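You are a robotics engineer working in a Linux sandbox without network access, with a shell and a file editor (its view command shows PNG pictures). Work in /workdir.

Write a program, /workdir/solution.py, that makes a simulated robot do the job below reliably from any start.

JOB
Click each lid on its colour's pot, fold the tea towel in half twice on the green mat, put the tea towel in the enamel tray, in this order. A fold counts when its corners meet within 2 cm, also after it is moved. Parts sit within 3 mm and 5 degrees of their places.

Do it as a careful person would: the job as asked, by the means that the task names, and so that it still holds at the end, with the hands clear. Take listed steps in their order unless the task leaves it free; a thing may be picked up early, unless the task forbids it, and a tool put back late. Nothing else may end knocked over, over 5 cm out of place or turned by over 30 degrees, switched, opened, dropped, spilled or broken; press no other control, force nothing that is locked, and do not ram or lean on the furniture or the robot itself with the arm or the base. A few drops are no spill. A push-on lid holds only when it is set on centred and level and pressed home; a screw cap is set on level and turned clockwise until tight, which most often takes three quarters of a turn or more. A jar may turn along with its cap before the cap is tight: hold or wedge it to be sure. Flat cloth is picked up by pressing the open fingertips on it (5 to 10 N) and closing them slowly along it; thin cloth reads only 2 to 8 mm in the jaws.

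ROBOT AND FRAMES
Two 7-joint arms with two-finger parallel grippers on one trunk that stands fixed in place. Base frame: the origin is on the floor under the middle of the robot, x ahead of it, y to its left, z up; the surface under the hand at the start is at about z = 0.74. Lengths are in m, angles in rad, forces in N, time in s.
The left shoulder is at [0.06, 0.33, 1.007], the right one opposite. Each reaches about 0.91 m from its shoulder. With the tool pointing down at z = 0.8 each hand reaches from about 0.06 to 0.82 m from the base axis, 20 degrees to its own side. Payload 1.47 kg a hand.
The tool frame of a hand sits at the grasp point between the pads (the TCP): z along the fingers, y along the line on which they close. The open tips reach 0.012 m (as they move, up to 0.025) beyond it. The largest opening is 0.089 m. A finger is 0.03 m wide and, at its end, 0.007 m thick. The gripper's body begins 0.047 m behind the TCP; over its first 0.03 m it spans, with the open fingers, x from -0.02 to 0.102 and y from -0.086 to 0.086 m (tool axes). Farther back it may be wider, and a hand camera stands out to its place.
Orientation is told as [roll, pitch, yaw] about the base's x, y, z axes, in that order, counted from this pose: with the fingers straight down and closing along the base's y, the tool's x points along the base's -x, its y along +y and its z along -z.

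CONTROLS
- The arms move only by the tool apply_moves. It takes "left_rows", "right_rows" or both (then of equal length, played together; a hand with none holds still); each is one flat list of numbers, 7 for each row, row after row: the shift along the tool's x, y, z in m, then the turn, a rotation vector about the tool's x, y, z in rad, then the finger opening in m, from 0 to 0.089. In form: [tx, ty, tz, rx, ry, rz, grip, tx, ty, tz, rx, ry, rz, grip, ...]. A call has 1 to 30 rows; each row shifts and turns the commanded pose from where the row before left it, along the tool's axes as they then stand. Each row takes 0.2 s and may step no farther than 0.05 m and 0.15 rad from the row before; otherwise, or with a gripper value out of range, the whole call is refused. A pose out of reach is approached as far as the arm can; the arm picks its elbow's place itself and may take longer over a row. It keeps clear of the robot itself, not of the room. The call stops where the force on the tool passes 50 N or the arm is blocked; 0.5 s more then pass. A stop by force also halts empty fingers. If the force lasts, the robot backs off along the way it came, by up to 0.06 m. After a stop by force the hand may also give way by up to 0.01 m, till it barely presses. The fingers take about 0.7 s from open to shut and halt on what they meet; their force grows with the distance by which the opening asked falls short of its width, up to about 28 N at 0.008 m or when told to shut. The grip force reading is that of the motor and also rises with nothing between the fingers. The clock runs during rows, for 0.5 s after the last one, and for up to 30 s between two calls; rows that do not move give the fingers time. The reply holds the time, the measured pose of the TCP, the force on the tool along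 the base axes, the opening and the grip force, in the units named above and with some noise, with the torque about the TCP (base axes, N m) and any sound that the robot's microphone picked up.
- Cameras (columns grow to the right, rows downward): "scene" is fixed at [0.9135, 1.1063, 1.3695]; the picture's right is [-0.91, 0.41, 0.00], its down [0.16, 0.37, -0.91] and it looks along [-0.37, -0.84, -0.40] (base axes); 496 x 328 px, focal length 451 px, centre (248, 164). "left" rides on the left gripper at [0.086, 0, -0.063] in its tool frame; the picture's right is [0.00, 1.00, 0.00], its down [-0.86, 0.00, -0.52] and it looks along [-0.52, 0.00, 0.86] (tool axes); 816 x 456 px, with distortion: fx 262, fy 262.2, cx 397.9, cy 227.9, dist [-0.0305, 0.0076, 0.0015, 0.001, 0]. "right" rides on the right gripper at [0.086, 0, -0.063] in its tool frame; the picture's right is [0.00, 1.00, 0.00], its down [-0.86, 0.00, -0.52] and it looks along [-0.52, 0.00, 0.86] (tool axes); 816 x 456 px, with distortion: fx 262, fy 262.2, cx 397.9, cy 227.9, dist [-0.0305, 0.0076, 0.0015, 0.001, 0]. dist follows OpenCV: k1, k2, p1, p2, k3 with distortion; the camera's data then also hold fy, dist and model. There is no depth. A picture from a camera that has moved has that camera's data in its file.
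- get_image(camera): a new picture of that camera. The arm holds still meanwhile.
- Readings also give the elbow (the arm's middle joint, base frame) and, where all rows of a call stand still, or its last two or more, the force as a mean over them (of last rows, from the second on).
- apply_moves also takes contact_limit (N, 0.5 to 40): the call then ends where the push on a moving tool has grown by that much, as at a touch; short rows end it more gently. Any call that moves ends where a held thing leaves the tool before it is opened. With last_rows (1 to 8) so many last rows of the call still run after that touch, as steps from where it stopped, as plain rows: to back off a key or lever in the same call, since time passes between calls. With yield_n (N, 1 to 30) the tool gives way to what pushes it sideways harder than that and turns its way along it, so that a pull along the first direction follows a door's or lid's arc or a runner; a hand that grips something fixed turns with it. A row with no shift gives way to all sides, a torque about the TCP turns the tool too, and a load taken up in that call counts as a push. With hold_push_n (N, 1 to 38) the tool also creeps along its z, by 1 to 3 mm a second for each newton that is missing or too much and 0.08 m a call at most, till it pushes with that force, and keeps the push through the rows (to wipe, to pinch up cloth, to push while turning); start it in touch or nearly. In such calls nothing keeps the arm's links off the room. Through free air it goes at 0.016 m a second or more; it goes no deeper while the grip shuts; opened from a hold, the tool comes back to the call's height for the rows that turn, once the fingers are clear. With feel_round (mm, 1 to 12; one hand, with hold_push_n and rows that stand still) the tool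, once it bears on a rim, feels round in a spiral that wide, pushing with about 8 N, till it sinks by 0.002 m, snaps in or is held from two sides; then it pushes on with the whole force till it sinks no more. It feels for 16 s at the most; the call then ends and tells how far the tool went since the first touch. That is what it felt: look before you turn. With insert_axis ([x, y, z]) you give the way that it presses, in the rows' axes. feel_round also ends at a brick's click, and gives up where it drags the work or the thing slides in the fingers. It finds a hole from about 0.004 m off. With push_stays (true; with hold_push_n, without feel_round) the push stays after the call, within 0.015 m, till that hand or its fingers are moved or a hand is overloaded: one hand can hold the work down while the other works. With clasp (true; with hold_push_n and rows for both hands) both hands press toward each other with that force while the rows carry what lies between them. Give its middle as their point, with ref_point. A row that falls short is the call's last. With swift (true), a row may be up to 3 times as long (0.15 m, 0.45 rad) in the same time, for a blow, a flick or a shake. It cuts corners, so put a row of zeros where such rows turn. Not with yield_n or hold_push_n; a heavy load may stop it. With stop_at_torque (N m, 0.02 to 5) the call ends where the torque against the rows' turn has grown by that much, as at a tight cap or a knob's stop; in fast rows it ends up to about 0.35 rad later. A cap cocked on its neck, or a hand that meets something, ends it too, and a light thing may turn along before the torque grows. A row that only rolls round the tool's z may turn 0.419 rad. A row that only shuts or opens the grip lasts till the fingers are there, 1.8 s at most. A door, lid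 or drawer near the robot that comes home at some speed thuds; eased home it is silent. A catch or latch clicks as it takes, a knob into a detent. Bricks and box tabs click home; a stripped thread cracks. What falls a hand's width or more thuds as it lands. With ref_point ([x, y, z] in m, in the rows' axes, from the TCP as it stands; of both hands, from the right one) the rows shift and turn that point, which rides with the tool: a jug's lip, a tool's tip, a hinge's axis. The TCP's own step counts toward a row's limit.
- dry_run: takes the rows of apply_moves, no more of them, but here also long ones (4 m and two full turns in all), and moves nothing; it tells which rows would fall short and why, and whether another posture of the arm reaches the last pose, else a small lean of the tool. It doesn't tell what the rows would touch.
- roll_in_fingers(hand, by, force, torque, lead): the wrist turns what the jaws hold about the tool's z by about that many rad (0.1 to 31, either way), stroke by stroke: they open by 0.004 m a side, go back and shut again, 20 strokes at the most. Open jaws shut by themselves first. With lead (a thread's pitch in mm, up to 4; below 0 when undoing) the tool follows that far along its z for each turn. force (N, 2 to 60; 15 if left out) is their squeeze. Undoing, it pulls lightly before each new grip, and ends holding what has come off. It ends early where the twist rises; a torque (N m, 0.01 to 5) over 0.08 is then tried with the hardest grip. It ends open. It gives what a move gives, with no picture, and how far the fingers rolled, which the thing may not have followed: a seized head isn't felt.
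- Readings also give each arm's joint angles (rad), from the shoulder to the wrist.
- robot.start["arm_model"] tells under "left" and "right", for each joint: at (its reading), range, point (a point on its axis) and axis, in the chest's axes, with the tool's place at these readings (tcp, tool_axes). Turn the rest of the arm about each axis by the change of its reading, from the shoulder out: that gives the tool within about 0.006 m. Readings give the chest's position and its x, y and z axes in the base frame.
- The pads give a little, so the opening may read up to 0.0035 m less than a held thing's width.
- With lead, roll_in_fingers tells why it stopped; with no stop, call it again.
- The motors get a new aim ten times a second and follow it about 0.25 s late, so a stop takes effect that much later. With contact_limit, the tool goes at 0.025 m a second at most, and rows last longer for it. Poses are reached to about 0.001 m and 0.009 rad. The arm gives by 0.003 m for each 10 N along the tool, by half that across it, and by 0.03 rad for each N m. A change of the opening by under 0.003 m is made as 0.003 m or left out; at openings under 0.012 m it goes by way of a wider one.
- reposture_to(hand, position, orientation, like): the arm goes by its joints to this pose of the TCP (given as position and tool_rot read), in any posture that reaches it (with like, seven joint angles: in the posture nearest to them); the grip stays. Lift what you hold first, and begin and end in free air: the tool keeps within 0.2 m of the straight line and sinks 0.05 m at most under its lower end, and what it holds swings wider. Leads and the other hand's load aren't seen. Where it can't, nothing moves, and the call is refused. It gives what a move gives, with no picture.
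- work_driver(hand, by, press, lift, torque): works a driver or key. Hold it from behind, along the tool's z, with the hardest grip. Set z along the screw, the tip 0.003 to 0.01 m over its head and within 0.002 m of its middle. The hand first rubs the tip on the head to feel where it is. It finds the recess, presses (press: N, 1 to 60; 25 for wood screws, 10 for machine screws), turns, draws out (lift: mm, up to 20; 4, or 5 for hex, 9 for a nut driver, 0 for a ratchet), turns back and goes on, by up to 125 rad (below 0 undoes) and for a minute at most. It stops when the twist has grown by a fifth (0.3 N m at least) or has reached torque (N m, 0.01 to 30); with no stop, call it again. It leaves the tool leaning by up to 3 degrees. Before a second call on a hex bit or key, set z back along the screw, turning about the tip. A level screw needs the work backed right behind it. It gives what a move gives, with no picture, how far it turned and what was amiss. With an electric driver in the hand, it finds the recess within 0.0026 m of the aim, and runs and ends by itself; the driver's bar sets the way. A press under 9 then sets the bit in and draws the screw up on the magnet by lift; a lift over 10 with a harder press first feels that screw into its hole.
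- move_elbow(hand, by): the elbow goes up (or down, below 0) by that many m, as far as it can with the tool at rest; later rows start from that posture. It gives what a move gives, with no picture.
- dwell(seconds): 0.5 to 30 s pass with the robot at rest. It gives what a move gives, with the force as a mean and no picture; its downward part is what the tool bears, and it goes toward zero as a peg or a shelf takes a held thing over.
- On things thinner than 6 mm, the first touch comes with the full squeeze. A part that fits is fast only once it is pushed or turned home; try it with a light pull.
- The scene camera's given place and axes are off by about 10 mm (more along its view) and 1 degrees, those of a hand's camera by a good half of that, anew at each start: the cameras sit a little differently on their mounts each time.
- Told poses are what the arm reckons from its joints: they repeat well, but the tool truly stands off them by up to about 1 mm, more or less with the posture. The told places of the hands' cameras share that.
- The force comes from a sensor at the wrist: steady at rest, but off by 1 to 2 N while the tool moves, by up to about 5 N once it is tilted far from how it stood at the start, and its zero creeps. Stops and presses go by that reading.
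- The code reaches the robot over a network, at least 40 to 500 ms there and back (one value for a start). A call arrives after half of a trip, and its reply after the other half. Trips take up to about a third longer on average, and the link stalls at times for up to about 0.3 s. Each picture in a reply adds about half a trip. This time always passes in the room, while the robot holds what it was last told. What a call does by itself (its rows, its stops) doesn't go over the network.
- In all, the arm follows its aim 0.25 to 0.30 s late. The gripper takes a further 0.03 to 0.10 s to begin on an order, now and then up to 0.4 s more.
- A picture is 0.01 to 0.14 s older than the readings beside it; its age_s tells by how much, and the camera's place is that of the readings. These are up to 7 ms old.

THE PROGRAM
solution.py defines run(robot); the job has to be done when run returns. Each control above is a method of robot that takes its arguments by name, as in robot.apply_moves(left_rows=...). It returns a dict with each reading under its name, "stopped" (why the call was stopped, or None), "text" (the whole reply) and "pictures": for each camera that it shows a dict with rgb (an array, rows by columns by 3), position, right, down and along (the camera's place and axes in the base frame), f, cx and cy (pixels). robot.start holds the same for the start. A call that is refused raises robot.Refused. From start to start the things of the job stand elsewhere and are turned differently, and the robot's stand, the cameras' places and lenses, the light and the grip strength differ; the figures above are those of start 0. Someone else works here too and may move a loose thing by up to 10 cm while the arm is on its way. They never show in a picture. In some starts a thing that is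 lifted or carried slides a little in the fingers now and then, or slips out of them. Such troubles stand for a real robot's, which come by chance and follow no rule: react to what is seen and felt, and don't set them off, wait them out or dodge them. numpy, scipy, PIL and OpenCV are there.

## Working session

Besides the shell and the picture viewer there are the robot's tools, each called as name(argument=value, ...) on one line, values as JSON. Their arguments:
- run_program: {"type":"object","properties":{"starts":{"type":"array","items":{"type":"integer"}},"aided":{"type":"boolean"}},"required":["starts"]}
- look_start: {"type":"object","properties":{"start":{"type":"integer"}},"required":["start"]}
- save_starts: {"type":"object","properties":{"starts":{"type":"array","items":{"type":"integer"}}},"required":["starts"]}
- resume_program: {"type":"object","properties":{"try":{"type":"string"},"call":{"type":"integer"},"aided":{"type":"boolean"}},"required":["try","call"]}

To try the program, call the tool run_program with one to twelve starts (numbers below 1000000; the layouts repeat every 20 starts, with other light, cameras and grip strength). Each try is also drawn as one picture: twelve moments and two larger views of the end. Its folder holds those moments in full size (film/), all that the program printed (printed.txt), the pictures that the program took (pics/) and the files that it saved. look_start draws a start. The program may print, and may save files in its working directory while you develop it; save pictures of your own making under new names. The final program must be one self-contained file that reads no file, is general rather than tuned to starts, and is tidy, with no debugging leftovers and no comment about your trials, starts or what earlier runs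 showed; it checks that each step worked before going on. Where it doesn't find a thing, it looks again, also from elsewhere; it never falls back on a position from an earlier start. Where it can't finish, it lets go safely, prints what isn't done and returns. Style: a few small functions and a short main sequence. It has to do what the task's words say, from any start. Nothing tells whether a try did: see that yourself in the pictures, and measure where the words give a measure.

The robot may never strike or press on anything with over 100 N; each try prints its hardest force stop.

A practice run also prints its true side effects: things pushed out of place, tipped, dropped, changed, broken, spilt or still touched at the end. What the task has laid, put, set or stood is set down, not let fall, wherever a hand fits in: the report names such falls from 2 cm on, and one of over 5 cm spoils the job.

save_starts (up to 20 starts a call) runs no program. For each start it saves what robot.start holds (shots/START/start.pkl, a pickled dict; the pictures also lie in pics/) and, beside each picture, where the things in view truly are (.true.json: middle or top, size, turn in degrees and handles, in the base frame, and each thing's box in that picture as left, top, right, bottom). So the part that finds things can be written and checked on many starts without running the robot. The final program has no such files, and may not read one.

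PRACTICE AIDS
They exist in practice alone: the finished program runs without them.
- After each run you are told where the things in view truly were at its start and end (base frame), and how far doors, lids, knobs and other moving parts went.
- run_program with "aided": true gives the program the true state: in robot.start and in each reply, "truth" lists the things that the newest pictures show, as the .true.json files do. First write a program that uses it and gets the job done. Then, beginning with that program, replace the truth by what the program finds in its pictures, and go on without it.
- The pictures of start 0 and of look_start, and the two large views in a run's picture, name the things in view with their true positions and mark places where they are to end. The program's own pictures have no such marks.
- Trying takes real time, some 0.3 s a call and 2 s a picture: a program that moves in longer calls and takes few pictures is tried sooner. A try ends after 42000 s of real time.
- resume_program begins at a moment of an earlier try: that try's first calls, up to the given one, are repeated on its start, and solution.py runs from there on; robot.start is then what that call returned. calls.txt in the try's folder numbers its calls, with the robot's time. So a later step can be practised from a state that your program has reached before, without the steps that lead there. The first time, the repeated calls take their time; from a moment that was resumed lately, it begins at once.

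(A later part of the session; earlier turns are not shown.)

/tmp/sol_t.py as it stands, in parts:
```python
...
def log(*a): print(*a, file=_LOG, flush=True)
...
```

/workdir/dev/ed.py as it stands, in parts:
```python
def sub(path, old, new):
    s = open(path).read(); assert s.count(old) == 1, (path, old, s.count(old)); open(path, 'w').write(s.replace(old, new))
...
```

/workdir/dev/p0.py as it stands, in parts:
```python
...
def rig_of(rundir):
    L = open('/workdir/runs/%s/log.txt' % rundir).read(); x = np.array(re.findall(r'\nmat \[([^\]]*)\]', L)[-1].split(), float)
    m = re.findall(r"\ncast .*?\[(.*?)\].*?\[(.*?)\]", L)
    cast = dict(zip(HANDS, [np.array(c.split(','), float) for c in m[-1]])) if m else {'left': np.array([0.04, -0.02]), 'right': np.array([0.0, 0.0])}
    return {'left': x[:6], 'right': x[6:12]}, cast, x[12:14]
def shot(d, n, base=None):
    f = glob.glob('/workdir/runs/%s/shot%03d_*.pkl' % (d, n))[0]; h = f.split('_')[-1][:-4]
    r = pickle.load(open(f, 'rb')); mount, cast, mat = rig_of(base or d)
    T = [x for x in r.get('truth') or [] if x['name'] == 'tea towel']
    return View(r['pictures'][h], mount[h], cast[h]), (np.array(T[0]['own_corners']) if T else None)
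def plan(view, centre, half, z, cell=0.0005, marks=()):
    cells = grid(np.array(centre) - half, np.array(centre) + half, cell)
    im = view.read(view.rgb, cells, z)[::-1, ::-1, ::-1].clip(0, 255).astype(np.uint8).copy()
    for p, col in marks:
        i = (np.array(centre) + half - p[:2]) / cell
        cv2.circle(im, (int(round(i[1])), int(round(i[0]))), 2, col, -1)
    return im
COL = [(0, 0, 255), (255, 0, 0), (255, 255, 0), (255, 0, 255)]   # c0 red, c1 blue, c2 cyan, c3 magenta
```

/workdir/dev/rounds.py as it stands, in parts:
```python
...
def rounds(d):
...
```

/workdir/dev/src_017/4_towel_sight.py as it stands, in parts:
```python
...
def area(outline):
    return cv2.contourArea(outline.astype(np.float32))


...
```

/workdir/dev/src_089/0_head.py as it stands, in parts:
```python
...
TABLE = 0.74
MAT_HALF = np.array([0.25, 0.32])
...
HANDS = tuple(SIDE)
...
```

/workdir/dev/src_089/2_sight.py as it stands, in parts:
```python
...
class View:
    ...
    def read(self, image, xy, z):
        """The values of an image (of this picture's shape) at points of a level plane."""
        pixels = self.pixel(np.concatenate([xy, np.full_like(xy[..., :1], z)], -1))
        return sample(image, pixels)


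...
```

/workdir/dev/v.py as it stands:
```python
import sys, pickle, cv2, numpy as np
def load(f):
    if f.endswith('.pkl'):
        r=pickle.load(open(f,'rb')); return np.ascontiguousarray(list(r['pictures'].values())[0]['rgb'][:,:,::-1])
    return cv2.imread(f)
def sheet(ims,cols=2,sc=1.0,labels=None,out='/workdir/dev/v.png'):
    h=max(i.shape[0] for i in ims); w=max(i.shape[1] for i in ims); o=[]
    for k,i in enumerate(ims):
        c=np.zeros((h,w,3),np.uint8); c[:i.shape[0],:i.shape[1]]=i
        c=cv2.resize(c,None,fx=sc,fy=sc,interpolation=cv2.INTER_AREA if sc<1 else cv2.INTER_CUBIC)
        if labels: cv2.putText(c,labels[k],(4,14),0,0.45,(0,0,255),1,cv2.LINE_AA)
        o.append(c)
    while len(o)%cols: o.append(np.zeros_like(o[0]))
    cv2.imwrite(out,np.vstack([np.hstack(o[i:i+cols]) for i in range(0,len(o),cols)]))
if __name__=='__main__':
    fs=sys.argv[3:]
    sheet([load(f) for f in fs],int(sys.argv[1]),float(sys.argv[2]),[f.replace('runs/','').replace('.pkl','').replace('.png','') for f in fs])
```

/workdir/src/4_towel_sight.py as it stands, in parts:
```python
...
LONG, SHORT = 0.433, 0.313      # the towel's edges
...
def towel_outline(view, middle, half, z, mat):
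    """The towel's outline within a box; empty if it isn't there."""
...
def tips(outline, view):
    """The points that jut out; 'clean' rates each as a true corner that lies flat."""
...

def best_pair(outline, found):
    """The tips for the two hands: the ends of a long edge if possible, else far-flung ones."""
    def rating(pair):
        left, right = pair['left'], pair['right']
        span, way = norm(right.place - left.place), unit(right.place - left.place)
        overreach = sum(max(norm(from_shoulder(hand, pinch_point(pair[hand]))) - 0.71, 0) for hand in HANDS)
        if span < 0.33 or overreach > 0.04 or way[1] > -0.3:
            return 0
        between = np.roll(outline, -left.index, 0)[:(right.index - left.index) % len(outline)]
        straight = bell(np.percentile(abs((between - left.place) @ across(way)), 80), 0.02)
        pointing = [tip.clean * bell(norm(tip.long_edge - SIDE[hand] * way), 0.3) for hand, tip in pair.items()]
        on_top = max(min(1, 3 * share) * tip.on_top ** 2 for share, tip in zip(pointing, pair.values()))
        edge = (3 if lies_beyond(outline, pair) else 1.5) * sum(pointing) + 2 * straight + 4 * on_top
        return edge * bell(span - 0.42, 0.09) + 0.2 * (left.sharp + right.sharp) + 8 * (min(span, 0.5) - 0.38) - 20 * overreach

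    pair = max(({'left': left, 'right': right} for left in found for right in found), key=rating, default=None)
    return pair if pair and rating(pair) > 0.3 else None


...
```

```bash
cd /workdir; cat dev/wrap.py; cat dev/full.sh dev/nl.sh dev/mk.sh dev/ed.py dev/rr.py dev/tab.py; cat /tmp/a.py; nproc
```

```text
# ======== development wrapper
import pickle as _pickle, time as _time
_LOG = open('log.txt', 'w'); LIDLOG = [False]
def log(*a): print(*a, file=_LOG, flush=True)
def _short(v):
    if isinstance(v, np.ndarray): return str(v.round(4).tolist()) if v.size < 13 else '<%s>' % (v.shape,)
    if isinstance(v, (float, np.floating)): return '%.4f' % v
    if isinstance(v, dict): return '{' + ', '.join('%s: %s' % (k, _short(x)) for k, x in v.items()) + '}'
    if isinstance(v, (list, tuple)): return '(' + ', '.join(map(_short, v[:8])) + ')'
    if isinstance(v, (Rig, View)): return type(v).__name__
    return str(v)
def _towel(r):
    T = [x for x in r.get('truth') or [] if x['name'] == 'tea towel']
    if not T: return ''
    C = np.array(T[0]['own_corners'])
    return 'D%s Z%s C%s' % ([int(1e3 * norm(C[i] - C[j])) for i, j in ((0, 3), (1, 2), (0, 1), (2, 3), (0, 2), (1, 3))], [int(round(1e3 * (z - 0.74))) for z in C[:, 2]], str(np.round(1e3 * C).astype(int).tolist()).replace(' ', ''))
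class _Proxy:
    def __init__(s, robot): s._r = robot; s.start = robot.start; s.Refused = robot.Refused; s.n = 0; s.k = 0; s.rig = None
    def __getattr__(s, name):
        f = getattr(s._r, name)
        if name == 'dry_run': return f
        def call(**kw):
            t = _time.time(); r = f(**kw); s.k += 1
            if name == 'get_image':
                s.n += 1; _pickle.dump(r, open('shot%03d_%s.pkl' % (s.n, kw['camera']), 'wb'))
                T = [x for x in r.get('truth') or [] if x['name'] == 'tea towel']; extra = ''
                if T:
                    C = np.array(T[0]['own_corners'])
                    extra = '%s open %.2f d %s' % (C.tolist(), T[0]['lies_open'], [int(1e3 * norm(C[i] - C[j])) for i, j in ((0, 3), (1, 2), (0, 1), (2, 3), (0, 2), (1, 3))])
                if LIDLOG[0]: extra = ' '.join('%s t%d' % (x['centre'], x['tilt']) for x in sorted(r.get('truth') or [], key=lambda x: x.get('centre', [0, 0])[1]) if x['name'] in ('pot lid', 'finger paint set'))
                log('  #%d shot%03d_%s' % (s.k, s.n, kw['camera']), extra)
            else:
                hs = [h for h in HANDS if h + '_rows' in kw or kw.get('hand') == h]
                log('  #%d t=%.1f real %.0f' % (s.k, r['time_s'], _time.time() - t), *['%s %s %s F%s gap %.4f %s' % (h[0], r[h + '_position'], np.round(r[h + '_tool_rot'], 2).tolist(), r[h + '_wrist_force'], r[h + '_finger_gap'], r[h + '_gripper_force']) for h in hs],
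                    {k: v for k, v in kw.items() if 'rows' not in k and k != 'swift'} or '', r['stopped'] or '', *[l for l in r['text'].split('\n') if 'heard' in l or 'short' in l or 'felt' in l or 'feel' in l], '' if LIDLOG[0] else _towel(r))
            return r
        return call
def _trace(name):
    f = globals()[name]
    def g(*a, **kw):
        log('>', name, ', '.join(_short(x) for x in a if not isinstance(x, (Rig, View))))
        if name == 'click_lids': LIDLOG[0] = True
        try: r = f(*a, **kw)
        except Unfinished as e: log('! MISHAP', name, e); raise
        finally:
            if name == 'click_lids': LIDLOG[0] = False
        log('<', name, _short(r))
        if name == 'true_up': log('mount', a[0].mount['left'].round(4))
        if name == 'calibrate': log('cast', a[0].cast); log('mat', np.r_[a[0].mount['left'], a[0].mount['right'], a[0].mat].round(4))
        return r
    globals()[name] = g
for _n in TRACE: _trace(_n)
_run = run
def run(robot):
    try: _run(_Proxy(robot))
    except Unfinished as e: log('UNFINISHED', e)
    except Exception:
        import traceback; log(traceback.format_exc()); raise
#!/bin/bash
cd /workdir; cat src/8_main.py $1 > /tmp/x.py
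dev/mk.sh /tmp/x.py "calibrate click_lids look_for_set fit_lid pick_lid seat_lid press_lid look_for_edge spread fetch lay_out drag_out smooth corner_lift smoothed pinch_tips best_pair fold_first fold_second slide_to_edge folded top_layer_off take_overhang turn_over_end hand_over find_tray lower_into lay_in_tray $2"
#!/bin/bash
# no-lid build: nl.sh ROUNDS ATTEMPTS [extra...]
cd /workdir; r=$1; a=$2; shift; shift; cat dev/nolid.py "$@" > /tmp/extra.py; dev/full.sh /tmp/extra.py
sed -i "s/for _ in range(50):/for _ in range($r):/; s/for attempt in range(5):/for attempt in range($a):/" solution.py
#!/bin/bash
# usage: mk.sh main.py "traced names"
cd /workdir; { cat src/[0-7]_*.py; cat $1; echo "TRACE = '$2'.split()"; cat dev/wrap.py; } > solution.py; python3 -m pyflakes solution.py 2>/dev/null; python3 -c "import ast;ast.parse(open('/workdir/solution.py').read())"
def sub(path, old, new):
    s = open(path).read(); assert s.count(old) == 1, (path, old, s.count(old)); open(path, 'w').write(s.replace(old, new))
def cut(path, start, end=None, new=''):
    s = open(path).read(); i = s.index(start); j = s.index(end, i) if end else len(s); open(path, 'w').write(s[:i] + new + s[j:])
import sys,re
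for d in sys.argv[1:]:
    out=''
    for l in open(d+'/log.txt'):
        w=l.split()
        if l[:2] not in('> ','< ','! '): continue
        if w[1]=='lay_out': out+=(' L'+w[-1]) if l[0]=='>' else ('' if w[2]=='True' else 'x')
        elif l[0]=='>' and w[1] in('drag_out','smoothed','fetch'): out+=' '+w[1][0].upper()
        elif l[0]=='>' and w[1]=='smooth': out+='.'
        elif l[0]=='<' and w[1]=='smooth' and w[2]!='True': out+='!'
        elif l[0]=='<' and w[1]=='smoothed' and w[2]=='None': out+='x'
        elif l[0]=='<' and w[1]=='pinch_tips' and w[2]!='True': out+=' m'
        elif l[0]=='>' and w[1]=='fold_first': out+=' |'
        elif l[0]=='<' and w[1]=='lay_in_tray': out+=' DONE'
        elif l[0]=='!': out+=' [%s]\n             '%w[2]
    print(d[-12:],out)
"""every attempt: flat z by NL FL FR NR, then the corner vectors after each fold and in the tray"""
import sys,re,numpy as np
def C(l):
    m=re.search(r' C(\[\[.*\]\])',l)
    if m: return np.array(eval(m.group(1)),float)
    m=re.search(r'shot\d+_\w+ (\[\[.*\]\])',l)
    if m: return np.array(eval(m.group(1)))*1e3
def mx(c,k=3): return max(np.linalg.norm((a-b)[:k]) for a in c for b in c)
def fmt(v): return '('+','.join('%3d'%round(x) for x in v)+')'
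for d in sys.argv[1:]:
    last=None; s=None
    for l in open(d+'/log.txt'):
        c=C(l)
        if c is not None: last=c
        if last is None: continue
        if l.startswith('> fold_first'):
            r=last-last.mean(0); o=[int(np.argmax(r[:,:2]@w)) for w in((-1,1),(1,1),(1,-1),(-1,-1))]; s='%s_%s z %s'%(d[-12:-9],d[-3:],fmt(last[o,2]-740))
        elif s and l.startswith('< turn_over_end'):
            c=last[o]; s+=' F2 '+''.join(fmt(v-c[0]) for v in c[1:])+' %2d'%round(mx(c))
        elif s and l.startswith('< lower_into'):
            c=last[o]; s+=' T '+''.join(fmt(v-c[0]) for v in c[1:])+' %2d/%2d'%(round(mx(c)),round(mx(c,2)))
        elif s and l.startswith(('< lay_in_tray','! MISHAP')): print(s,l[9:24] if l[0]=='!' else ''); s=None
import glob,re,numpy as np
ok=[]
for dd in sorted(glob.glob('/workdir/runs/08[789]_*')):
    L=open(dd+'/log.txt').read().split('\n')
    for i,l in enumerate(L):
        if l.startswith('> lay_out'):
            j=i+1
            while not L[j].startswith('< lay_out'): j+=1
            pin=[x for x in L[i-6:i] if 'hold_push' in x]
            g=re.findall(r'gap (\S+) (\S+)',pin[-1]) if pin else []
            if L[j].endswith('False'):
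                last=L[j-1]; why=re.search(r'gap \S+ \S+ (?:\{.*?\} )?\s*([a-z].*?) D\[',last[last.rfind('gap'):])
                print(dd[-12:],l[10:],'calls',j-i-1,'pinch',[x[0] for x in g],'now',[[y for y in re.findall(r'gap (\S+)',x)] for x in L[i+1:j]],(why.group(1)[:110] if why else ''))
            else: ok.append([float(x[0]) for x in g])
print(np.percentile([min(x) for x in ok if x],[2,10,25,50,75,90]))
2
```

```bash
cd /workdir; python3 dev/rr.py runs/089_* runs/088_*; python3 dev/tab.py runs/089_*; cat dev/l0.py dev/p0.py dev/rounds.py
```

```text
089_start244  D L1x D L1 m L1 D L1 L-1 S.. | L-1x [fold_first]
              D L1 L1 L-1 L1 L-1 S....x L1 L-1 S..!x L1 L-1 S....x L1 L-1x L1 L-1x L1 L-1 S...!x L1 L-1 S.. | L-1 [lay_in_tray]
              F D D D D L1 L1 L-1x D L1 L1 L1 D L1 L1 L1 D L1 L-1 S....x L1 L-1 S.!x L1 S.. | L-1 DONE
089_start245  D L1 L1 L-1x L1 L-1x L1x L1 L1 L-1 S.!x L1x L1x L1 L1 L1 D L1 L-1 S...x L1 L-1 S.!x L1 L-1 S.. | L-1 DONE
089_start247  D L1 L1x L1 L-1 S....x L1 L-1 S.. | L-1 DONE
089_start249  D D L1 L1x D D L1 L1 L-1x D D D L1 L1 L-1 L1 S.. | L-1 DONE
089_start250  D L1 L1 L-1 S... | L-1 DONE
089_start252  D L1 L1 L1 L-1 S.. | L-1 DONE
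089_start253  D L1 L-1 S.!x L1 L-1 S.!x L1 L-1x L1 L-1 S.!x L1 L-1 S.!x L1 L-1 S.!x L1 L-1 S.!x L1x L1 S.!x L1 L-1 S.!x L1 L-1 S.!x [spread]
             
089_start254  D L1 L1 L-1 S....x L1x L1 L-1 S..!x L1 D L1 L-1 L1 L-1 S..!x L1x L1 L1 L1 L1 D L1 L1 L-1 S.. | L-1 [lay_in_tray]
              F D D L1 L-1 S..!x L1 L-1 S..!x L1 L-1x D L1 L-1 S...x L1 L-1x D D L1 D L1 L-1 L1 L-1 S..!x L1 L-1 S.... | L-1 [lay_in_tray]
              D m D m D m D m D m D m D m D m D m D m D m D m D m D m D m D m D m D m D m D m D m D m D m D m D m D m D m D m D m D m [spread]
             
089_start255  D L1 L1 L-1 S.. | L-1 DONE
089_start256  D L1 L1 D L1 L1 L-1x L1 L-1 S....x L1 S....x L1 L1 L-1x D D L1 L1x D L1 L1 L1 D L1 L1 L1 D L1 L-1x [spread]
             
089_start258  D L1 L-1 S...x D L1 L-1 S.. | L-1 DONE
089_start259  D L1 L1 L-1 L1 L-1x L-1 L1 S.!x L1 L-1x D L1 L1 L1 D L1 L1 L1 D L1 L1 L1 D L1 L1 L1 D L1 L-1 [spread]
             
088_start224  D L1 L1 L-1 S.. | L-1 DONE
088_start228  D L1 L1x D L1 L1 L-1 S.. | L-1 DONE
088_start229  D D L1 L-1 S.. | L-1 DONE
088_start230  D L1 L-1 L1 S.. | L-1 DONE
088_start231  D L1 L1 L-1 L1 S.. | L-1 DONE
088_start232  D L1 L1 L1x L1 L1 L-1 S... | L-1 DONE
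088_start233  D L1 L1 L1 L-1 S.. | L-1 DONE
088_start234  D L1 L1 L-1x L1 L-1 S... | L-1 DONE
088_start235  D L1 L1 m L-1 S... | L-1 DONE
088_start236  D L1 L1 L1 D L1 L1 L1 L1 L-1 S.!x L1 L-1 S....x L1 L-1 S... | L-1 [fold_first]
              D L1x D L1 L1 L-1x L1 L-1x L-1 L1x L1 S.. | L-1 [lay_in_tray]
             
088_start238  D L1 L1 L-1 S.. | L-1 [lay_in_tray]
              F D L1 D L1 L1 L-1 L1x L1 L-1 S.. | L-1 [lay_in_tray]
             
088_start239  D L1 L1 L-1 S.. | L-1 DONE
089_244 z (  1, 10,  5,  1) fold_first the 
089_244 z (  1, 10,  1,  1) F2 (  0,  1, 11)(-13,-11,  6)( -5,  7,  9) 20 T ( -2,  3,-12)(  7, -5,-10)( -7, 15,-14) 25/24 lay_in_tray the
089_244 z (  4,  2,  1,  1) F2 (  3, -4,  5)(  6,  0, 14)( -3, -5, 13) 15 T ( -9, -4, -5)(-12,  1,-11)( -8, -3,-13) 16/12 
089_245 z (  1,  3,  1,  1) F2 (  5,  1,  2)( -2, -3,  4)( -7,  5, 26) 27 T ( -7,  5, -2)( -8,  7, -8)(-11,  8,-10) 17/14 
089_247 z (  1, 10,  1,  3) F2 (  8,  0,  2)(  4,  4,  2)(  0, -1,  7)  9 T ( -8, -1, -1)(-11,  5, -3)(-11,  2, -5) 12/12 
089_249 z (  5,  1,  6,  5) F2 (  7, -4,  0)(  7, -2,  4)(  0, -6, 16) 18 T ( -9, -5,  0)(-12, -2, -6)(-10, -5,-15) 19/12 
089_250 z (  1,  6,  6,  1) F2 (  5,  3,  4)(  6,  5,  5)(  2,  7, 10) 12 T ( -8,  4, -2)(-13,  6, -2)(-12,  7, -6) 15/14 
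089_252 z (  4,  6,  8,  1) F2 (  3,  0,  5)(  5, -5,  4)(  2, -3,  8)  9 T ( -7,  2, -4)(-10, -2, -3)(-11,  0,-10) 15/11 
089_254 z (  6,  1,  1,  5) F2 (  3,  2,  1)( -2,  5, 13)( -4,  9, 20) 22 T ( -4,  6,  0)(-10, 14,-10)(-12, 17,-17) 27/21 lay_in_tray the
089_254 z ( 15,  1,  5,  4) F2 ( 20, 17,  0)( 12, 14,  5)( 13, 21, 25) 35 T ( 14,-35,  6)( 23,381, 19)( 11,389,  3) 424/424 lay_in_tray the
089_255 z (  1,  7,  3,  3) F2 (  2,  3,  7)(  0,  4,  8)( -5,  6, 15) 17 T ( -2,  5, -4)( -3,  7, -6)( -2,  8, -8) 11/ 8 
089_258 z (  1,  6,  1,  2) F2 ( -1, -7,  0)( -4,  5,  6)(-17,-13, 31) 38 T ( -2, -5,  1)( -1,  6, -6)( -1, -2, -6) 13/11 
import sys,glob,pickle,time,os; sys.path.insert(0,'/workdir/dev')
import numpy as np
for f in sorted(glob.glob('/workdir/src/[0-7]_*.py')): exec(compile(open(f).read(),f,'exec'))
np.set_printoptions(precision=2,suppress=True,linewidth=220,sign=' ')
class R0:
    def __init__(s,st): s.start=st
def load(d,n,ncal):
    s=int(d.split('start')[1]); st=pickle.load(open(f'/workdir/shots/{s}/start.pkl','rb'))
    rig=Rig(R0(st)); V=[(h,st['pictures'][h]) for h in HANDS]; TT=[]
    for f in sorted(glob.glob(f'/workdir/runs/{d}/shot*.pkl'))[:n]:
        r=pickle.load(open(f,'rb')); h=f.split('_')[-1][:-4]
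        if h=='scene': continue
        V.append((h,r['pictures'][h])); TT+=r['truth']
    cf=f'/tmp/cal_{d}_{ncal}.pkl'
    if os.path.exists(cf): rig.mount,rig.cast,rig.mat=pickle.load(open(cf,'rb'))
    else:
        calibrate(rig,[(h,View(p,np.zeros(6),0)) for h,p in V[:ncal+2]]); pickle.dump((rig.mount,rig.cast,rig.mat),open(cf,'wb'))
    V=[(h,View(p,rig.mount[h],rig.cast[h])) for h,p in V]
    mat=np.array([t for t in TT if t['name']=='green mat'][0]['top'])
    L={tuple(t['centre']):t['tilt'] for t in TT if t['name']=='pot lid'}
    L=dict(zip(('pink','black','green','red','white'),sorted(L.items(),key=lambda a:a[0][1])))
    P={c:mat[:2]+[-0.115,0.49+k*0.056] for c,k in zip(('pink','black','green','red','white'),(0,2,-1,-2,1))}
    return rig,V,mat,L,P
exec(open('/workdir/dev/l0.py').read())
import re
from v import sheet
def rig_of(rundir):
    L = open('/workdir/runs/%s/log.txt' % rundir).read(); x = np.array(re.findall(r'\nmat \[([^\]]*)\]', L)[-1].split(), float)
    m = re.findall(r"\ncast .*?\[(.*?)\].*?\[(.*?)\]", L)
    cast = dict(zip(HANDS, [np.array(c.split(','), float) for c in m[-1]])) if m else {'left': np.array([0.04, -0.02]), 'right': np.array([0.0, 0.0])}
    return {'left': x[:6], 'right': x[6:12]}, cast, x[12:14]
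def shot(d, n, base=None):
    f = glob.glob('/workdir/runs/%s/shot%03d_*.pkl' % (d, n))[0]; h = f.split('_')[-1][:-4]
    r = pickle.load(open(f, 'rb')); mount, cast, mat = rig_of(base or d)
    T = [x for x in r.get('truth') or [] if x['name'] == 'tea towel']
    return View(r['pictures'][h], mount[h], cast[h]), (np.array(T[0]['own_corners']) if T else None)
def plan(view, centre, half, z, cell=0.0005, marks=()):
    cells = grid(np.array(centre) - half, np.array(centre) + half, cell)
    im = view.read(view.rgb, cells, z)[::-1, ::-1, ::-1].clip(0, 255).astype(np.uint8).copy()
    for p, col in marks:
        i = (np.array(centre) + half - p[:2]) / cell
        cv2.circle(im, (int(round(i[1])), int(round(i[0]))), 2, col, -1)
    return im
COL = [(0, 0, 255), (255, 0, 0), (255, 255, 0), (255, 0, 255)]   # c0 red, c1 blue, c2 cyan, c3 magenta
import sys
exec(open('/workdir/dev/p0.py').read())
def rounds(d):
    L=open('/workdir/runs/%s/log.txt'%d).read().split('\n'); out=[]; on=False; sm=False
    for l in L:
        if l.startswith('> spread'): on=True
        if l.startswith(('< spread','UNFIN','! MISHAP spread')): on=False
        if l.startswith('> smooth '): sm=True
        if l.startswith('< smooth '): sm=False
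        m=re.search(r'shot(\d+)_right',l)
        if on and m and not sm: out.append([int(m.group(1)),''])
        elif on and out and l[:2] in('> ','< '):
            w=l.split()
            if w[1]=='lay_out': out[-1][1]+=('L'+w[-1]) if l[0]=='>' else ('' if w[2]=='True' else 'x')
            elif l[0]=='>' and w[1] in('drag_out','smooth','fetch'): out[-1][1]+=w[1][0].upper()
            elif l[0]=='<' and w[1]=='smooth' and w[2]!='True': out[-1][1]+='!'
            elif l[0]=='<' and w[1]=='pinch_tips' and w[2]!='True': out[-1][1]+='m'
    return out
if __name__=='__main__':
    ims=[];labs=[]
    for d in sys.argv[3:]:
        mat=rig_of(d)[2]
        for n,act in rounds(d):
            v,C=shot(d,n); o=towel_outline(v,mat,MAT_HALF+0.1,TABLE+0.003,mat)
            c=(o.max(0)+o.min(0))/2 if len(o) else mat; half=np.array([0.22,0.29]); cell=float(sys.argv[2])
            im=plan(v,c,half,TABLE+0.003,cell,[] if C is None else [(p,k) for p,k in zip(C,COL)])
            if len(o):
                f=tips(o,v); p=best_pair(o,f)
                for t in f:
                    i=(c+half-t.place)/cell; cv2.circle(im,(int(i[1]),int(i[0])),7,(255,255,255) if p and any(t is q for q in p.values()) else (0,0,0),1)
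                    if t.clean>0.3: j=i-t.long_edge*0.05/cell; cv2.line(im,(int(i[1]),int(i[0])),(int(j[1]),int(j[0])),(255,0,255),1)
            ims.append(im); labs.append('%s/%d %s %.2f'%(d.split('start')[1],n,act,area(o)/LONG/SHORT if len(o) else 0))
    sheet(ims,int(sys.argv[1]),1.0,labs)
```

```bash
cd /workdir; python3 dev/rounds.py 10 0.0032 089_start259; ls runs/089_start250; head -30 runs/089_start250/calls.txt | cut -c1-220; ls runs/089_start250/pics | head -8; python3 /tmp/a.py | tail -1
```

```text
calls.txt
film
film.png
log.txt
pics
printed.txt
shot001_left.pkl
shot002_right.pkl
shot003_left.pkl
shot004_right.pkl
shot005_left.pkl
shot006_right.pkl
shot007_left.pkl
shot008_right.pkl
shot009_left.pkl
shot010_left.pkl
shot011_left.pkl
shot012_left.pkl
shot013_left.pkl
shot014_left.pkl
shot015_left.pkl
shot016_left.pkl
shot017_left.pkl
shot018_left.pkl
shot019_left.pkl
shot020_left.pkl
shot021_left.pkl
shot022_left.pkl
shot023_left.pkl
shot024_left.pkl
shot025_left.pkl
shot026_left.pkl
shot027_left.pkl
shot028_left.pkl
shot029_left.pkl
shot030_left.pkl
shot031_left.pkl
shot032_left.pkl
shot033_left.pkl
shot034_left.pkl
shot035_left.pkl
shot036_left.pkl
shot037_left.pkl
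shot038_left.pkl
shot039_left.pkl
shot040_right.pkl
shot041_right.pkl
shot042_right.pkl
shot043_right.pkl
shot044_right.pkl
shot045_right.pkl
shot046_left.pkl
shot047_right.pkl
shot048_left.pkl
shot049_right.pkl
shot050_right.pkl
shot051_left.pkl
shot052_right.pkl
shot053_left.pkl
shot054_right.pkl
shot055_right.pkl
shot056_left.pkl
shot057_left.pkl
shot058_right.pkl
shot059_right.pkl
shot060_right.pkl
shot061_right.pkl
shot062_right.pkl
shot063_left.pkl
shot064_left.pkl
solution.py
1 2.6 s apply_moves
2 2.9 s get_image
3 3.4 s get_image
4 5.6 s apply_moves
5 5.9 s get_image
6 6.4 s get_image
7 8.4 s apply_moves
8 8.7 s get_image
9 9.2 s get_image
10 11.9 s apply_moves
11 12.2 s get_image
12 12.7 s get_image
13 15.6 s apply_moves
14 16.0 s get_image
15 18.6 s apply_moves
16 18.9 s get_image
17 21.8 s apply_moves
18 22.1 s get_image
19 23.6 s apply_moves
20 23.9 s get_image
21 25.6 s apply_moves
22 28.6 s apply_moves
23 29.6 s apply_moves
24 31.3 s apply_moves
25 32.7 s apply_moves
26 33.0 s get_image
27 35.1 s apply_moves
28 36.2 s apply_moves
29 38.0 s apply_moves
30 55.8 s apply_moves
000_left.json
000_left.png
000_right.json
000_right.png
000_scene.json
000_scene.png
002_left.json
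002_left.png
[0.0015 0.0019 0.0021 0.0025 0.004  0.0057]
```

View /workdir/dev/v.png

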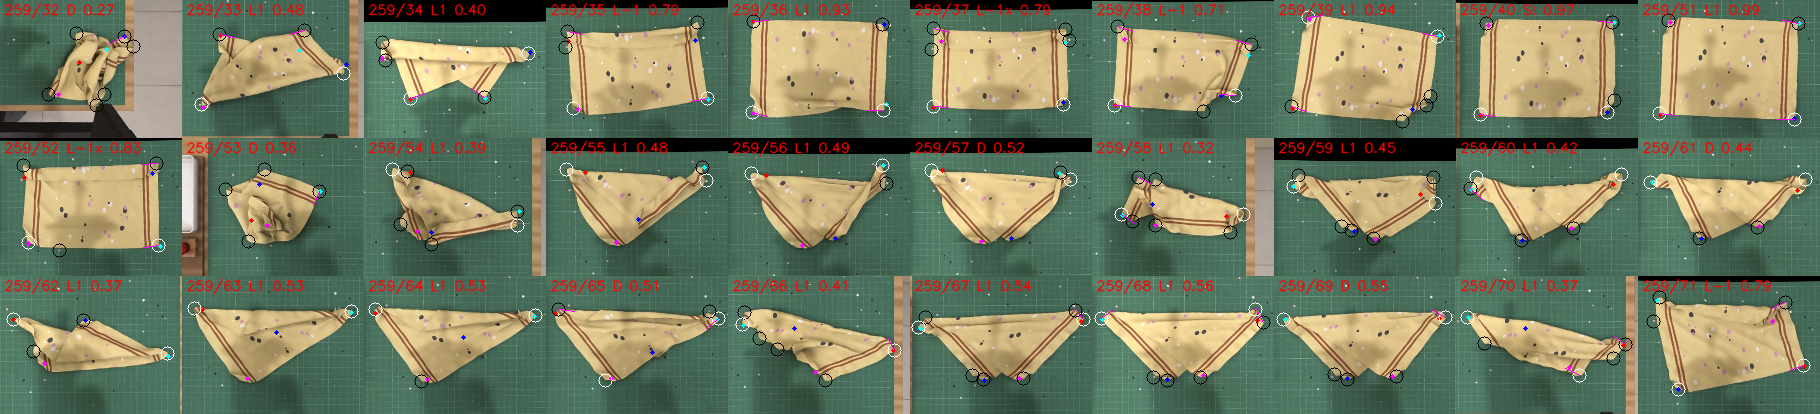

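```bash
cd /workdir; grep -m3 -A1 '^< best_pair' runs/089_start259/log.txt | cut -c1-420; grep -m3 'shot0.._right' runs/089_start259/log.txt | cut -c1-300; ls runs | cut -c1-3 | uniq -c | tail -16 | tr '\n' ' '
cat > /tmp/c.py <<'E'
import glob,re,numpy as np,collections
stat=collections.defaultdict(list)
for d in sorted(glob.glob('/workdir/runs/08[3-9]_*')):
    try: L=open(d+'/log.txt').read().split('\n')
    except: continue
    R=[];on=False;op=None
    for l in L:
        m=re.search(r'shot(\d+)_right (\[\[.*\]\]) open (\S+)',l)
        if m: op=float(m.group(3)); n=int(m.group(1)); C=np.array(eval(m.group(2)))
        if l.startswith('< best_pair {'):
            P=[np.array(eval(x)) for x in re.findall(r'(?:left|right): \(\d+, (\[.*?\])',l)]
            R.append(dict(P=P,op=op,n=n,C=C,act='?'))
        elif l.startswith('> lay_out') and R and R[-1]['act']=='?': R[-1]['act']='L'+l.split()[-1]
        elif l.startswith('< lay_out False') and R: R[-1]['act']+='x'
        elif l.startswith(('> drag_out','> smoothed')): R.append(dict(P=None,op=op,n=n,C=C,act=l[2].upper()))
    for a,b,c in zip(R,R[1:],R[2:]):
        if a['act']=='L1' and b['P'] is not None and b['op']<0.72:
            far=b['C'][:,0].max(); k=sum(p[0]>far-0.1 for p in b['P'])
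            ids=[int(np.argmin(np.linalg.norm(b['C'][:,:2]-p,axis=1))) for p in b['P']]
            stat[k].append((d[-12:-9]+d[-4:],b['n'],b['act'],b['op'],c['op'],round(float(np.linalg.norm(b['P'][0]-b['P'][1])),2)))
for k,v in stat.items():
    ok=[x for x in v if not x[2].endswith('x') and x[2]!='?']
    print(k,len(v),len(ok),'good',sum(x[4]>0.7 for x in ok))
    if k==2: print([x[1:] for x in ok if x[4]>0.7])
    for lo,hi in((0,.36),(.36,.39),(.39,.42),(.42,.45),(.45,1)):
        q=[x for x in ok if lo<=x[5]<hi]; print('   ',lo,len(q),sum(x[4]>0.7 for x in q))
E
python3 /tmp/c.py
```

```text
< best_pair None
> drag_out (141, [0.4717, -0.5342], [-0.9767, 0.2147], 0.6140, 0.5680, [-0.4814, 0.8765], 0.0000)
--
< best_pair {left: (597, [0.3513, -0.0617], [0.562, -0.8271], 0.8443, 0.0000, [0.323, -0.9464], 0.5091), right: (230, [0.4526, -0.5171], [0.6804, 0.7328], 0.9485, 0.0270, [0.9748, 0.2232], 0.1740)}
> pinch_tips {left: (597, [0.3513, -0.0617], [0.562, -0.8271], 0.8443, 0.0000, [0.323, -0.9464], 0.5091), right: (230, [0.4526, -0.5171], [0.6804, 0.7328], 0.9485, 0.0270, [0.9748, 0.2232], 0.1740)}, -0.2190
--
< best_pair {left: (601, [0.4963, -0.0544], [0.9347, -0.3555], 0.8488, 0.9163, [0.3397, -0.9405], 0.0553), right: (242, [0.6418, -0.4328], [-0.2893, 0.9572], 0.9490, 0.0097, [-0.6795, 0.7336], 0.0000)}
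> pinch_tips {left: (601, [0.4963, -0.0544], [0.9347, -0.3555], 0.8488, 0.9163, [0.3397, -0.9405], 0.0553), right: (242, [0.6418, -0.4328], [-0.2893, 0.9572], 0.9490, 0.0097, [-0.6795, 0.7336], 0.0000)}, -0.3671
  #3 shot002_right [[0.391, -0.389, 0.746], [0.474, -0.533, 0.745], [0.43, -0.474, 0.784], [0.287, -0.321, 0.741]] open 0.26 d [124, 83, 166, 213, 100, 282]
  #6 shot004_right [[0.391, -0.389, 0.746], [0.474, -0.533, 0.745], [0.43, -0.474, 0.784], [0.287, -0.321, 0.741]] open 0.26 d [124, 83, 166, 213, 100, 282]
  #9 shot006_right [[0.391, -0.389, 0.746], [0.474, -0.533, 0.745], [0.43, -0.474, 0.784], [0.287, -0.321, 0.741]] open 0.26 d [124, 83, 166, 213, 100, 282]
      1 074       1 075      12 076      12 077       1 078       1 079       1 080       1 081       1 082      12 083       1 084       1 085       1 086      12 087      12 088      12 089 1 68 65 good 43
    0 0 0
    0.36 13 10
    0.39 22 14
    0.42 25 19
    0.45 5 0
0 11 9 good 8
    0 2 1
    0.36 1 1
    0.39 1 1
    0.42 5 5
    0.45 0 0
2 24 23 good 4
[(13, 'L1', 0.69, 0.75, 0.41), (40, 'L1', 0.41, 0.82, 0.42), (12, 'L1', 0.46, 0.86, 0.43), (12, 'L1', 0.65, 0.8, 0.42)]
    0 0 0
    0.36 0 0
    0.39 1 1
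    0.42 8 3
    0.45 14 0
```

```bash
cd /workdir; cat > /tmp/e1.py <<'E'
import sys; sys.path.insert(0,'/workdir/dev')
from ed import *
f='/workdir/src/4_towel_sight.py'
sub(f,'''def best_pair(outline, found):
    """The tips for the two hands: the ends of a long edge if possible, else far-flung ones."""''','''def best_pair(outline, found, longest):
    """The tips for the two hands: the ends of a long edge if possible, else far-flung ones."""''')
sub(f,"if span < 0.33 or overreach","if not 0.33 < span < longest or overreach")
E
python3 /tmp/e1.py
cat > /tmp/r2.py <<'E'
import sys
src=open('/workdir/dev/rounds.py').read().split("if __name__")[0]; exec(src)
ims=[];labs=[]
for d in sys.argv[1:]:
    mat=rig_of(d)[2]; R=rounds(d)
    for (n0,a0),(n,act) in zip(R,R[1:]):
        if a0!='L1': continue
        v,C=shot(d,n); o=towel_outline(v,mat,MAT_HALF+0.1,TABLE+0.003,mat)
        if not len(o) or area(o)>0.095: continue
        f=tips(o,v); p0=best_pair(o,f,1); p=best_pair(o,f,0.45)
        if p0 and p and all(p0[h] is p[h] for h in HANDS): continue
        c=(o.max(0)+o.min(0))/2; half=np.array([0.17,0.29]); cell=0.002
        im=plan(v,c,half,TABLE+0.003,cell,[] if C is None else [(q,k) for q,k in zip(C,COL)])
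        for t in f:
            i=(c+half-t.place)/cell; cv2.circle(im,(int(i[1]),int(i[0])),9,(255,255,255) if p and any(t is q for q in p.values()) else (0,0,0),2)
            if t.clean>0.3: j=i-t.long_edge*0.05/cell; cv2.line(im,(int(i[1]),int(i[0])),(int(j[1]),int(j[0])),(255,0,255),1)
        ims.append(im); labs.append('%s/%d %s %.2f'%(d.split('start')[1],n,act,area(o)/LONG/SHORT))
sheet(ims,6,1.0,labs)
E
python3 /tmp/r2.py 089_start259 089_start256 089_start244 089_start245 089_start254 089_start249 088_start236
```

```text
(no output)
```

View /workdir/dev/v.png

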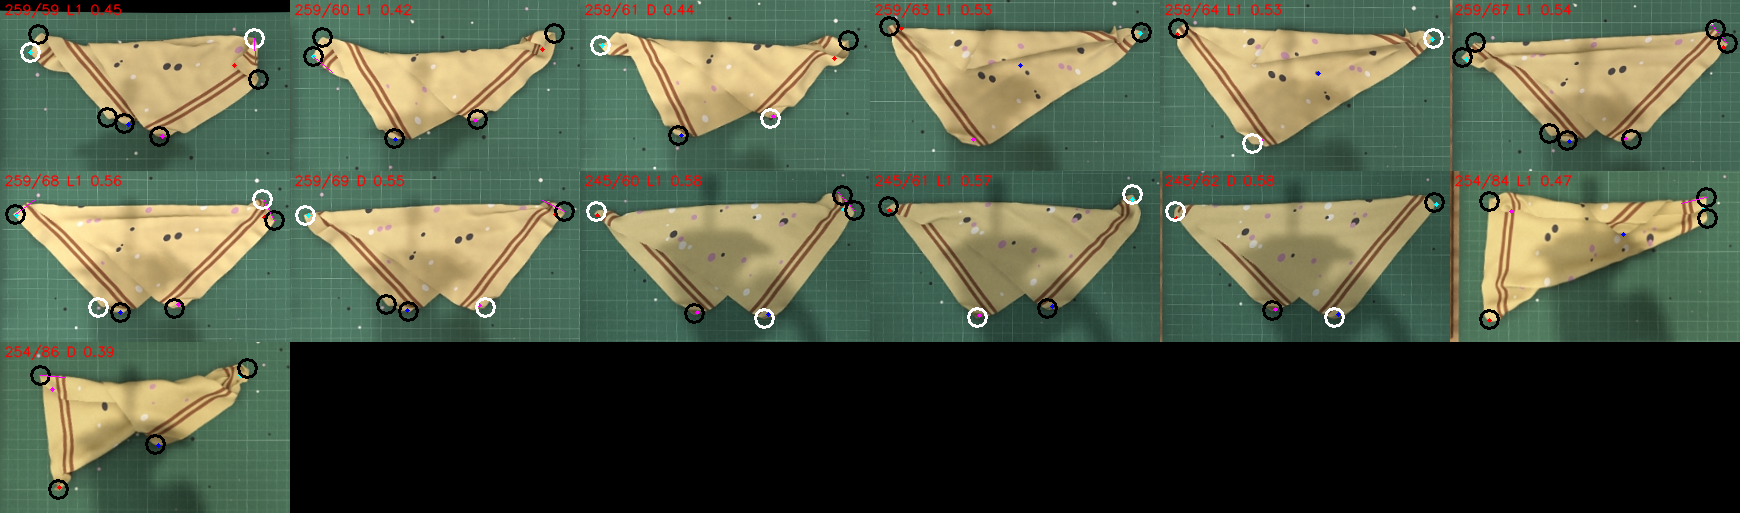

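```bash
cd /workdir; tail -22 runs/089_start254/log.txt | cut -c1-330; grep -n 'out of reach\|short' runs/089_start244/log.txt | cut -c1-420 | head; cat > /tmp/q.py <<'E'
exec(open('/workdir/dev/p0.py').read())
d='089_start254'; fs=sorted(glob.glob('/workdir/runs/%s/shot*.pkl'%d)); 
last_left=[f for f in fs if 'left' in f][-1]
ims=[shot(d,int(f.split('shot')[-1][:3]))[0].rgb[...,::-1] for f in (last_left,fs[-1])]
cv2.imwrite('/workdir/dev/v.png',np.hstack(ims))
E
python3 /tmp/q.py
```

```text
< pinch_tips False
  #1405 t=2829.7 real 3 r [0.7135, -0.0138, 0.7878] [-0.14, -0.02, 1.93] F[0.5, 0.0, -0.5] gap 0.0281 0.0   D[20, 45, 391, 418, 426, 384] Z[21, 18, 22, 36] C[[719,413,761],[708,22,758],[736,-13,762],[731,405,776]]
  #1406 t=2830.7 real 2 r [0.7134, -0.0142, 0.7891] [-0.14, -0.02, 1.94] F[0.1, -0.4, -0.4] gap 0.0281 0.0   right hand out of reach, approached as far as the arm can: row 1 (row 1: joint 1 at its end (1 is at the shoulder); short by 0.009 m and 0.017 rad) D[20, 45, 391, 418, 426, 384] Z[21, 18, 22, 36] C[[719,413,761],[708,22,7
< drag_out None
  #1407 t=2832.2 real 2 l [0.6492, 0.3288, 1.0204] [-0.0, 0.0, -3.14] F[1.9, 0.3, 1.1] gap 0.0886 0.1 r [0.7126, -0.0146, 0.8198] [-0.13, -0.02, 1.94] F[0.5, -0.2, -0.7] gap 0.0889 0.0   right hand out of reach, approached as far as the arm can: row 1 (row 1: joint 1 at its end (1 is at the shoulder); short by 0.08 m and 0.0 rad
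  #1408 shot252_right [[0.719, 0.413, 0.761], [0.708, 0.022, 0.758], [0.736, -0.013, 0.762], [0.731, 0.405, 0.776]] open 0.39 d [20, 45, 391, 418, 426, 384]
> best_pair <(393, 2)>, ((1, [0.6614, 0.0196], [0.9162, 0.4007], 0.8835, 0.9320, [0.2911, 0.9567], 0.0000), (47, [0.7447, -0.015], [-0.3395, 0.9406], 0.9423, 0.9080, [0.3797, 0.9251], 0.5918))
< best_pair None
> drag_out (1, [0.6614, 0.0196], [0.9162, 0.4007], 0.8835, 0.9320, [0.2911, 0.9567], 0.0000)
> pinch_tips {right: (1, [0.6614, 0.0196], [0.9162, 0.4007], 0.8835, 0.9320, [0.2911, 0.9567], 0.0000)}, 1.1585
  #1409 t=2834.0 real 1 r [0.7108, -0.0137, 0.8207] [-0.13, -0.02, 1.93] F[0.2, -0.2, -0.6] gap 0.0446 0.0   right hand out of reach, approached as far as the arm can: row 1 (row 1: joint 1 at its end (1 is at the shoulder); short by 0.051 m and 0.07 rad) D[20, 45, 391, 418, 426, 384] Z[21, 18, 22, 36] C[[719,413,761],[708,22,75
  #1410 t=2835.0 real 1 r [0.7103, -0.0122, 0.8186] [-0.13, -0.02, 1.94] F[0.4, 0.2, -0.7] gap 0.0446 0.2   right hand out of reach, approached as far as the arm can: row 1 (row 1: joint 1 at its end (1 is at the shoulder); short by 0.012 m and 0.017 rad) D[20, 45, 391, 418, 426, 384] Z[21, 18, 22, 36] C[[719,413,761],[708,22,75
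  #1411 t=2836.7 real 1 r [0.7121, -0.0133, 0.8024] [-0.13, -0.02, 1.94] F[0.3, -0.2, -0.3] gap 0.0299 0.0 {'hold_push_n': 7}  right hand out of reach, approached as far as the arm can: row 5 (row 5: joint 1 at its end (1 is at the shoulder); short by 0.0 m and 0.0 rad) D[20, 45, 391, 418, 426, 384] Z[21, 18, 22, 36] C[[719,413,
  #1412 t=2838.2 real 1 r [0.7123, -0.0133, 0.803] [-0.13, -0.02, 1.94] F[0.3, 0.1, -0.5] gap 0.0454 0.0   right hand out of reach, approached as far as the arm can: row 1 (row 1: joint 1 at its end (1 is at the shoulder); short by 0.06 m and 0.052 rad) D[20, 45, 391, 418, 426, 384] Z[21, 18, 22, 36] C[[719,413,761],[708,22,758]
  #1413 t=2839.2 real 1 r [0.7116, -0.012, 0.8019] [-0.13, -0.02, 1.94] F[0.4, -0.2, -0.4] gap 0.0454 0.1   right hand out of reach, approached as far as the arm can: row 1 (row 1: joint 1 at its end (1 is at the shoulder); short by 0.014 m and 0.017 rad) D[20, 45, 391, 418, 426, 384] Z[21, 18, 22, 36] C[[719,413,761],[708,22,75
  #1414 t=2840.9 real 2 r [0.7129, -0.0139, 0.79] [-0.13, -0.02, 1.93] F[0.4, 0.0, -0.4] gap 0.0353 0.0 {'hold_push_n': 7}  right hand out of reach, approached as far as the arm can: row 4 (row 4: joint 1 at its end (1 is at the shoulder); short by 0.0 m and 0.0 rad) D[20, 45, 391, 418, 426, 384] Z[21, 18, 22, 36] C[[719,413,761
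< pinch_tips False
  #1415 t=2842.7 real 2 r [0.7129, -0.0138, 0.7901] [-0.13, -0.02, 1.93] F[0.4, -0.1, -0.2] gap 0.0281 0.0   D[20, 45, 391, 418, 426, 384] Z[21, 18, 22, 36] C[[719,413,761],[708,22,758],[736,-13,762],[731,405,776]]
  #1416 t=2843.6 real 1 r [0.7126, -0.0145, 0.7925] [-0.13, -0.02, 1.93] F[0.4, 0.3, -0.6] gap 0.0281 0.1   right hand out of reach, approached as far as the arm can: row 1 (row 1: joint 1 at its end (1 is at the shoulder); short by 0.008 m and 0.017 rad) D[20, 45, 391, 418, 426, 384] Z[21, 18, 22, 36] C[[719,413,761],[708,22,75
< drag_out None
! MISHAP spread the towel could not be spread out
  #1417 t=2844.9 real 1 l [0.6492, 0.3288, 1.0204] [-0.0, 0.0, -3.14] F[1.8, 0.3, 0.9] gap 0.0886 0.1 r [0.7134, -0.0163, 0.8292] [-0.14, -0.02, 1.93] F[0.2, -0.3, -0.5] gap 0.0281 0.1   right hand out of reach, approached as far as the arm can: row 2 (row 2: joint 1 at its end (1 is at the shoulder); short by 0.036 m and 0.0 ra
265:  #179 t=333.6 real 30 l [0.6285, -0.0261, 0.7868] [0.0, 0.0, 2.72] F[0.3, -0.7, -0.1] gap 0.0023 28.0 r [0.653, -0.3768, 0.7741] [-0.0, -0.0, -2.11] F[0.3, 1.3, 0.4] gap 0.0020 28.3   left hand out of reach, approached as far as the arm can: row 16 (row 16: joint 1 at its end (1 is at the shoulder); short by 0.027 m and 0.0 rad) D[211, 282, 425, 362, 475, 447] Z[1, 11, 7, 16] C[[427,34,741],[378,-389,751],[660,-
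268:  #181 t=337.7 real 7 l [0.6292, -0.0238, 0.8065] [0.0, 0.0, 2.72] F[0.5, 0.8, 0.2] gap 0.0276 0.0 r [0.6515, -0.3768, 0.804] [-0.0, -0.0, -2.12] F[0.1, -0.1, -0.3] gap 0.0279 0.1   left hand out of reach, approached as far as the arm can: row 3 (row 3: joint 1 at its end (1 is at the shoulder); short by 0.01 m and 0.0 rad) D[191, 304, 426, 373, 496, 430] Z[1, 11, 1, 2] C[[427,34,741],[377,-389,751],[681,-393,741
269:  #182 t=339.4 real 5 l [0.63, -0.0225, 0.8237] [0.0, 0.0, 2.73] F[0.5, 0.8, 0.3] gap 0.0888 0.0 r [0.6514, -0.3777, 0.9004] [0.0, 0.0, -2.11] F[0.5, 0.3, -0.2] gap 0.0884 0.0   left hand out of reach, approached as far as the arm can: row 1 (row 1: joint 1 at its end (1 is at the shoulder); short by 0.076 m and 0.0 rad) D[191, 304, 426, 373, 496, 430] Z[1, 11, 1, 2] C[[427,34,741],[377,-389,751],[681,-393,741],[
284:  #191 t=362.3 real 1 l [0.63, -0.021, 0.8366] [0.0, 0.0, 2.73] F[0.4, 0.4, 0.0] gap 0.0888 0.1 r [0.4724, -0.4905, 0.8999] [-0.0, -0.0, 3.14] F[0.4, 0.1, -0.2] gap 0.0888 0.0   left hand out of reach, approached as far as the arm can: row 1 (row 1: joint 1 at its end (1 is at the shoulder); short by 0.064 m and 0.0 rad) D[227, 261, 241, 273, 485, 130] Z[1, 10, 1, 1] C[[471,-11,741],[403,-243,750],[469,-496,741],
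298:  #200 t=391.3 real 7 l [0.6577, 0.0005, 0.7794] [0.0, 0.0, -2.87] F[0.6, 0.2, 0.1] gap 0.0283 0.0 r [0.6595, -0.4014, 0.7844] [0.0, -0.0, 2.54] F[0.5, 0.0, -0.8] gap 0.0279 0.0   left hand out of reach, approached as far as the arm can: row 1 (row 1: joint 1 at its end (1 is at the shoulder); short by 0.006 m and 0.0 rad) D[279, 264, 386, 346, 483, 127] Z[3, 15, 1, 1] C[[692,71,743],[472,-247,755],[678,-412,741]
300:  #201 t=392.9 real 6 l [0.658, 0.0019, 0.8084] [0.0, -0.0, -2.88] F[0.3, 0.2, 0.3] gap 0.0888 0.0 r [0.6602, -0.4007, 0.8424] [-0.0, 0.0, 2.54] F[0.0, 0.3, -0.6] gap 0.0888 0.2   left hand out of reach, approached as far as the arm can: row 1 (row 1: joint 1 at its end (1 is at the shoulder); short by 0.032 m and 0.0 rad) D[279, 264, 386, 347, 484, 127] Z[3, 15, 1, 1] C[[692,71,743],[472,-247,755],[678,-413,741]
438:  #294 t=634.9 real 22 l [0.6219, -0.0037, 0.9631] [-0.02, 0.01, 1.57] F[0.6, 0.4, -0.4] gap 0.0023 28.1 r [0.6508, -0.3975, 0.9618] [-0.0, 0.0, 1.56] F[0.0, 0.2, -0.7] gap 0.0023 27.6   left hand out of reach, approached as far as the arm can: row 5 (row 5: joint 1 at its end (1 is at the shoulder); short by 0.029 m and 0.0 rad) D[9, 28, 434, 428, 437, 425] Z[54, 55, 59, 57] C[[640,-420,794],[617,14,795],[645,17
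441:  #295 t=637.5 real 18 l [0.4957, -0.0843, 0.9639] [-0.0, 0.0, 1.57] F[0.4, 0.6, -0.5] gap 0.0023 27.6   left hand out of reach, approached as far as the arm can: row 4 (row 4: joint 1 at its end (1 is at the shoulder); short by 0.031 m and 0.0 rad) D[10, 15, 402, 392, 399, 396] Z[59, 58, 62, 61] C[[669,-430,799],[503,-63,798],[518,-60,802],[673,-421,801]]
444:  #298 t=643.8 real 7 l [0.4967, -0.0828, 0.9687] [-0.0, 0.0, 1.58] F[0.5, 0.0, 0.2] gap 0.0283 0.1 r [0.4695, -0.3394, 0.7959] [0.0, 0.0, 1.56] F[0.2, 0.1, 0.3] gap 0.0283 0.0   left hand out of reach, approached as far as the arm can: row 1 (row 1: joint 1 at its end (1 is at the shoulder); short by 0.005 m and 0.0 rad) D[10, 61, 344, 323, 332, 336] Z[1, 1, 1, 1] C[[449,-375,741],[475,-31,741],[532,-53,741],[45
1266:  #844 t=1933.4 real 2 l [0.4549, -0.1139, 0.844] [-0.0, -0.0, 2.45] F[-0.5, 1.0, 0.7] gap 0.0449 0.1 r [0.4748, -0.4993, 0.8309] [-0.0, 0.0, -3.03] F[0.1, 0.8, -0.8] gap 0.0449 0.0   left hand out of reach, approached as far as the arm can: row 4 (row 4: the arm would meet the other arm; short by 0.042 m and 0.07 rad) D[249, 111, 340, 121, 350, 183] Z[11, 3, 8, 1] C[[450,-501,751],[369,-170,743],[479,-152,748],
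```

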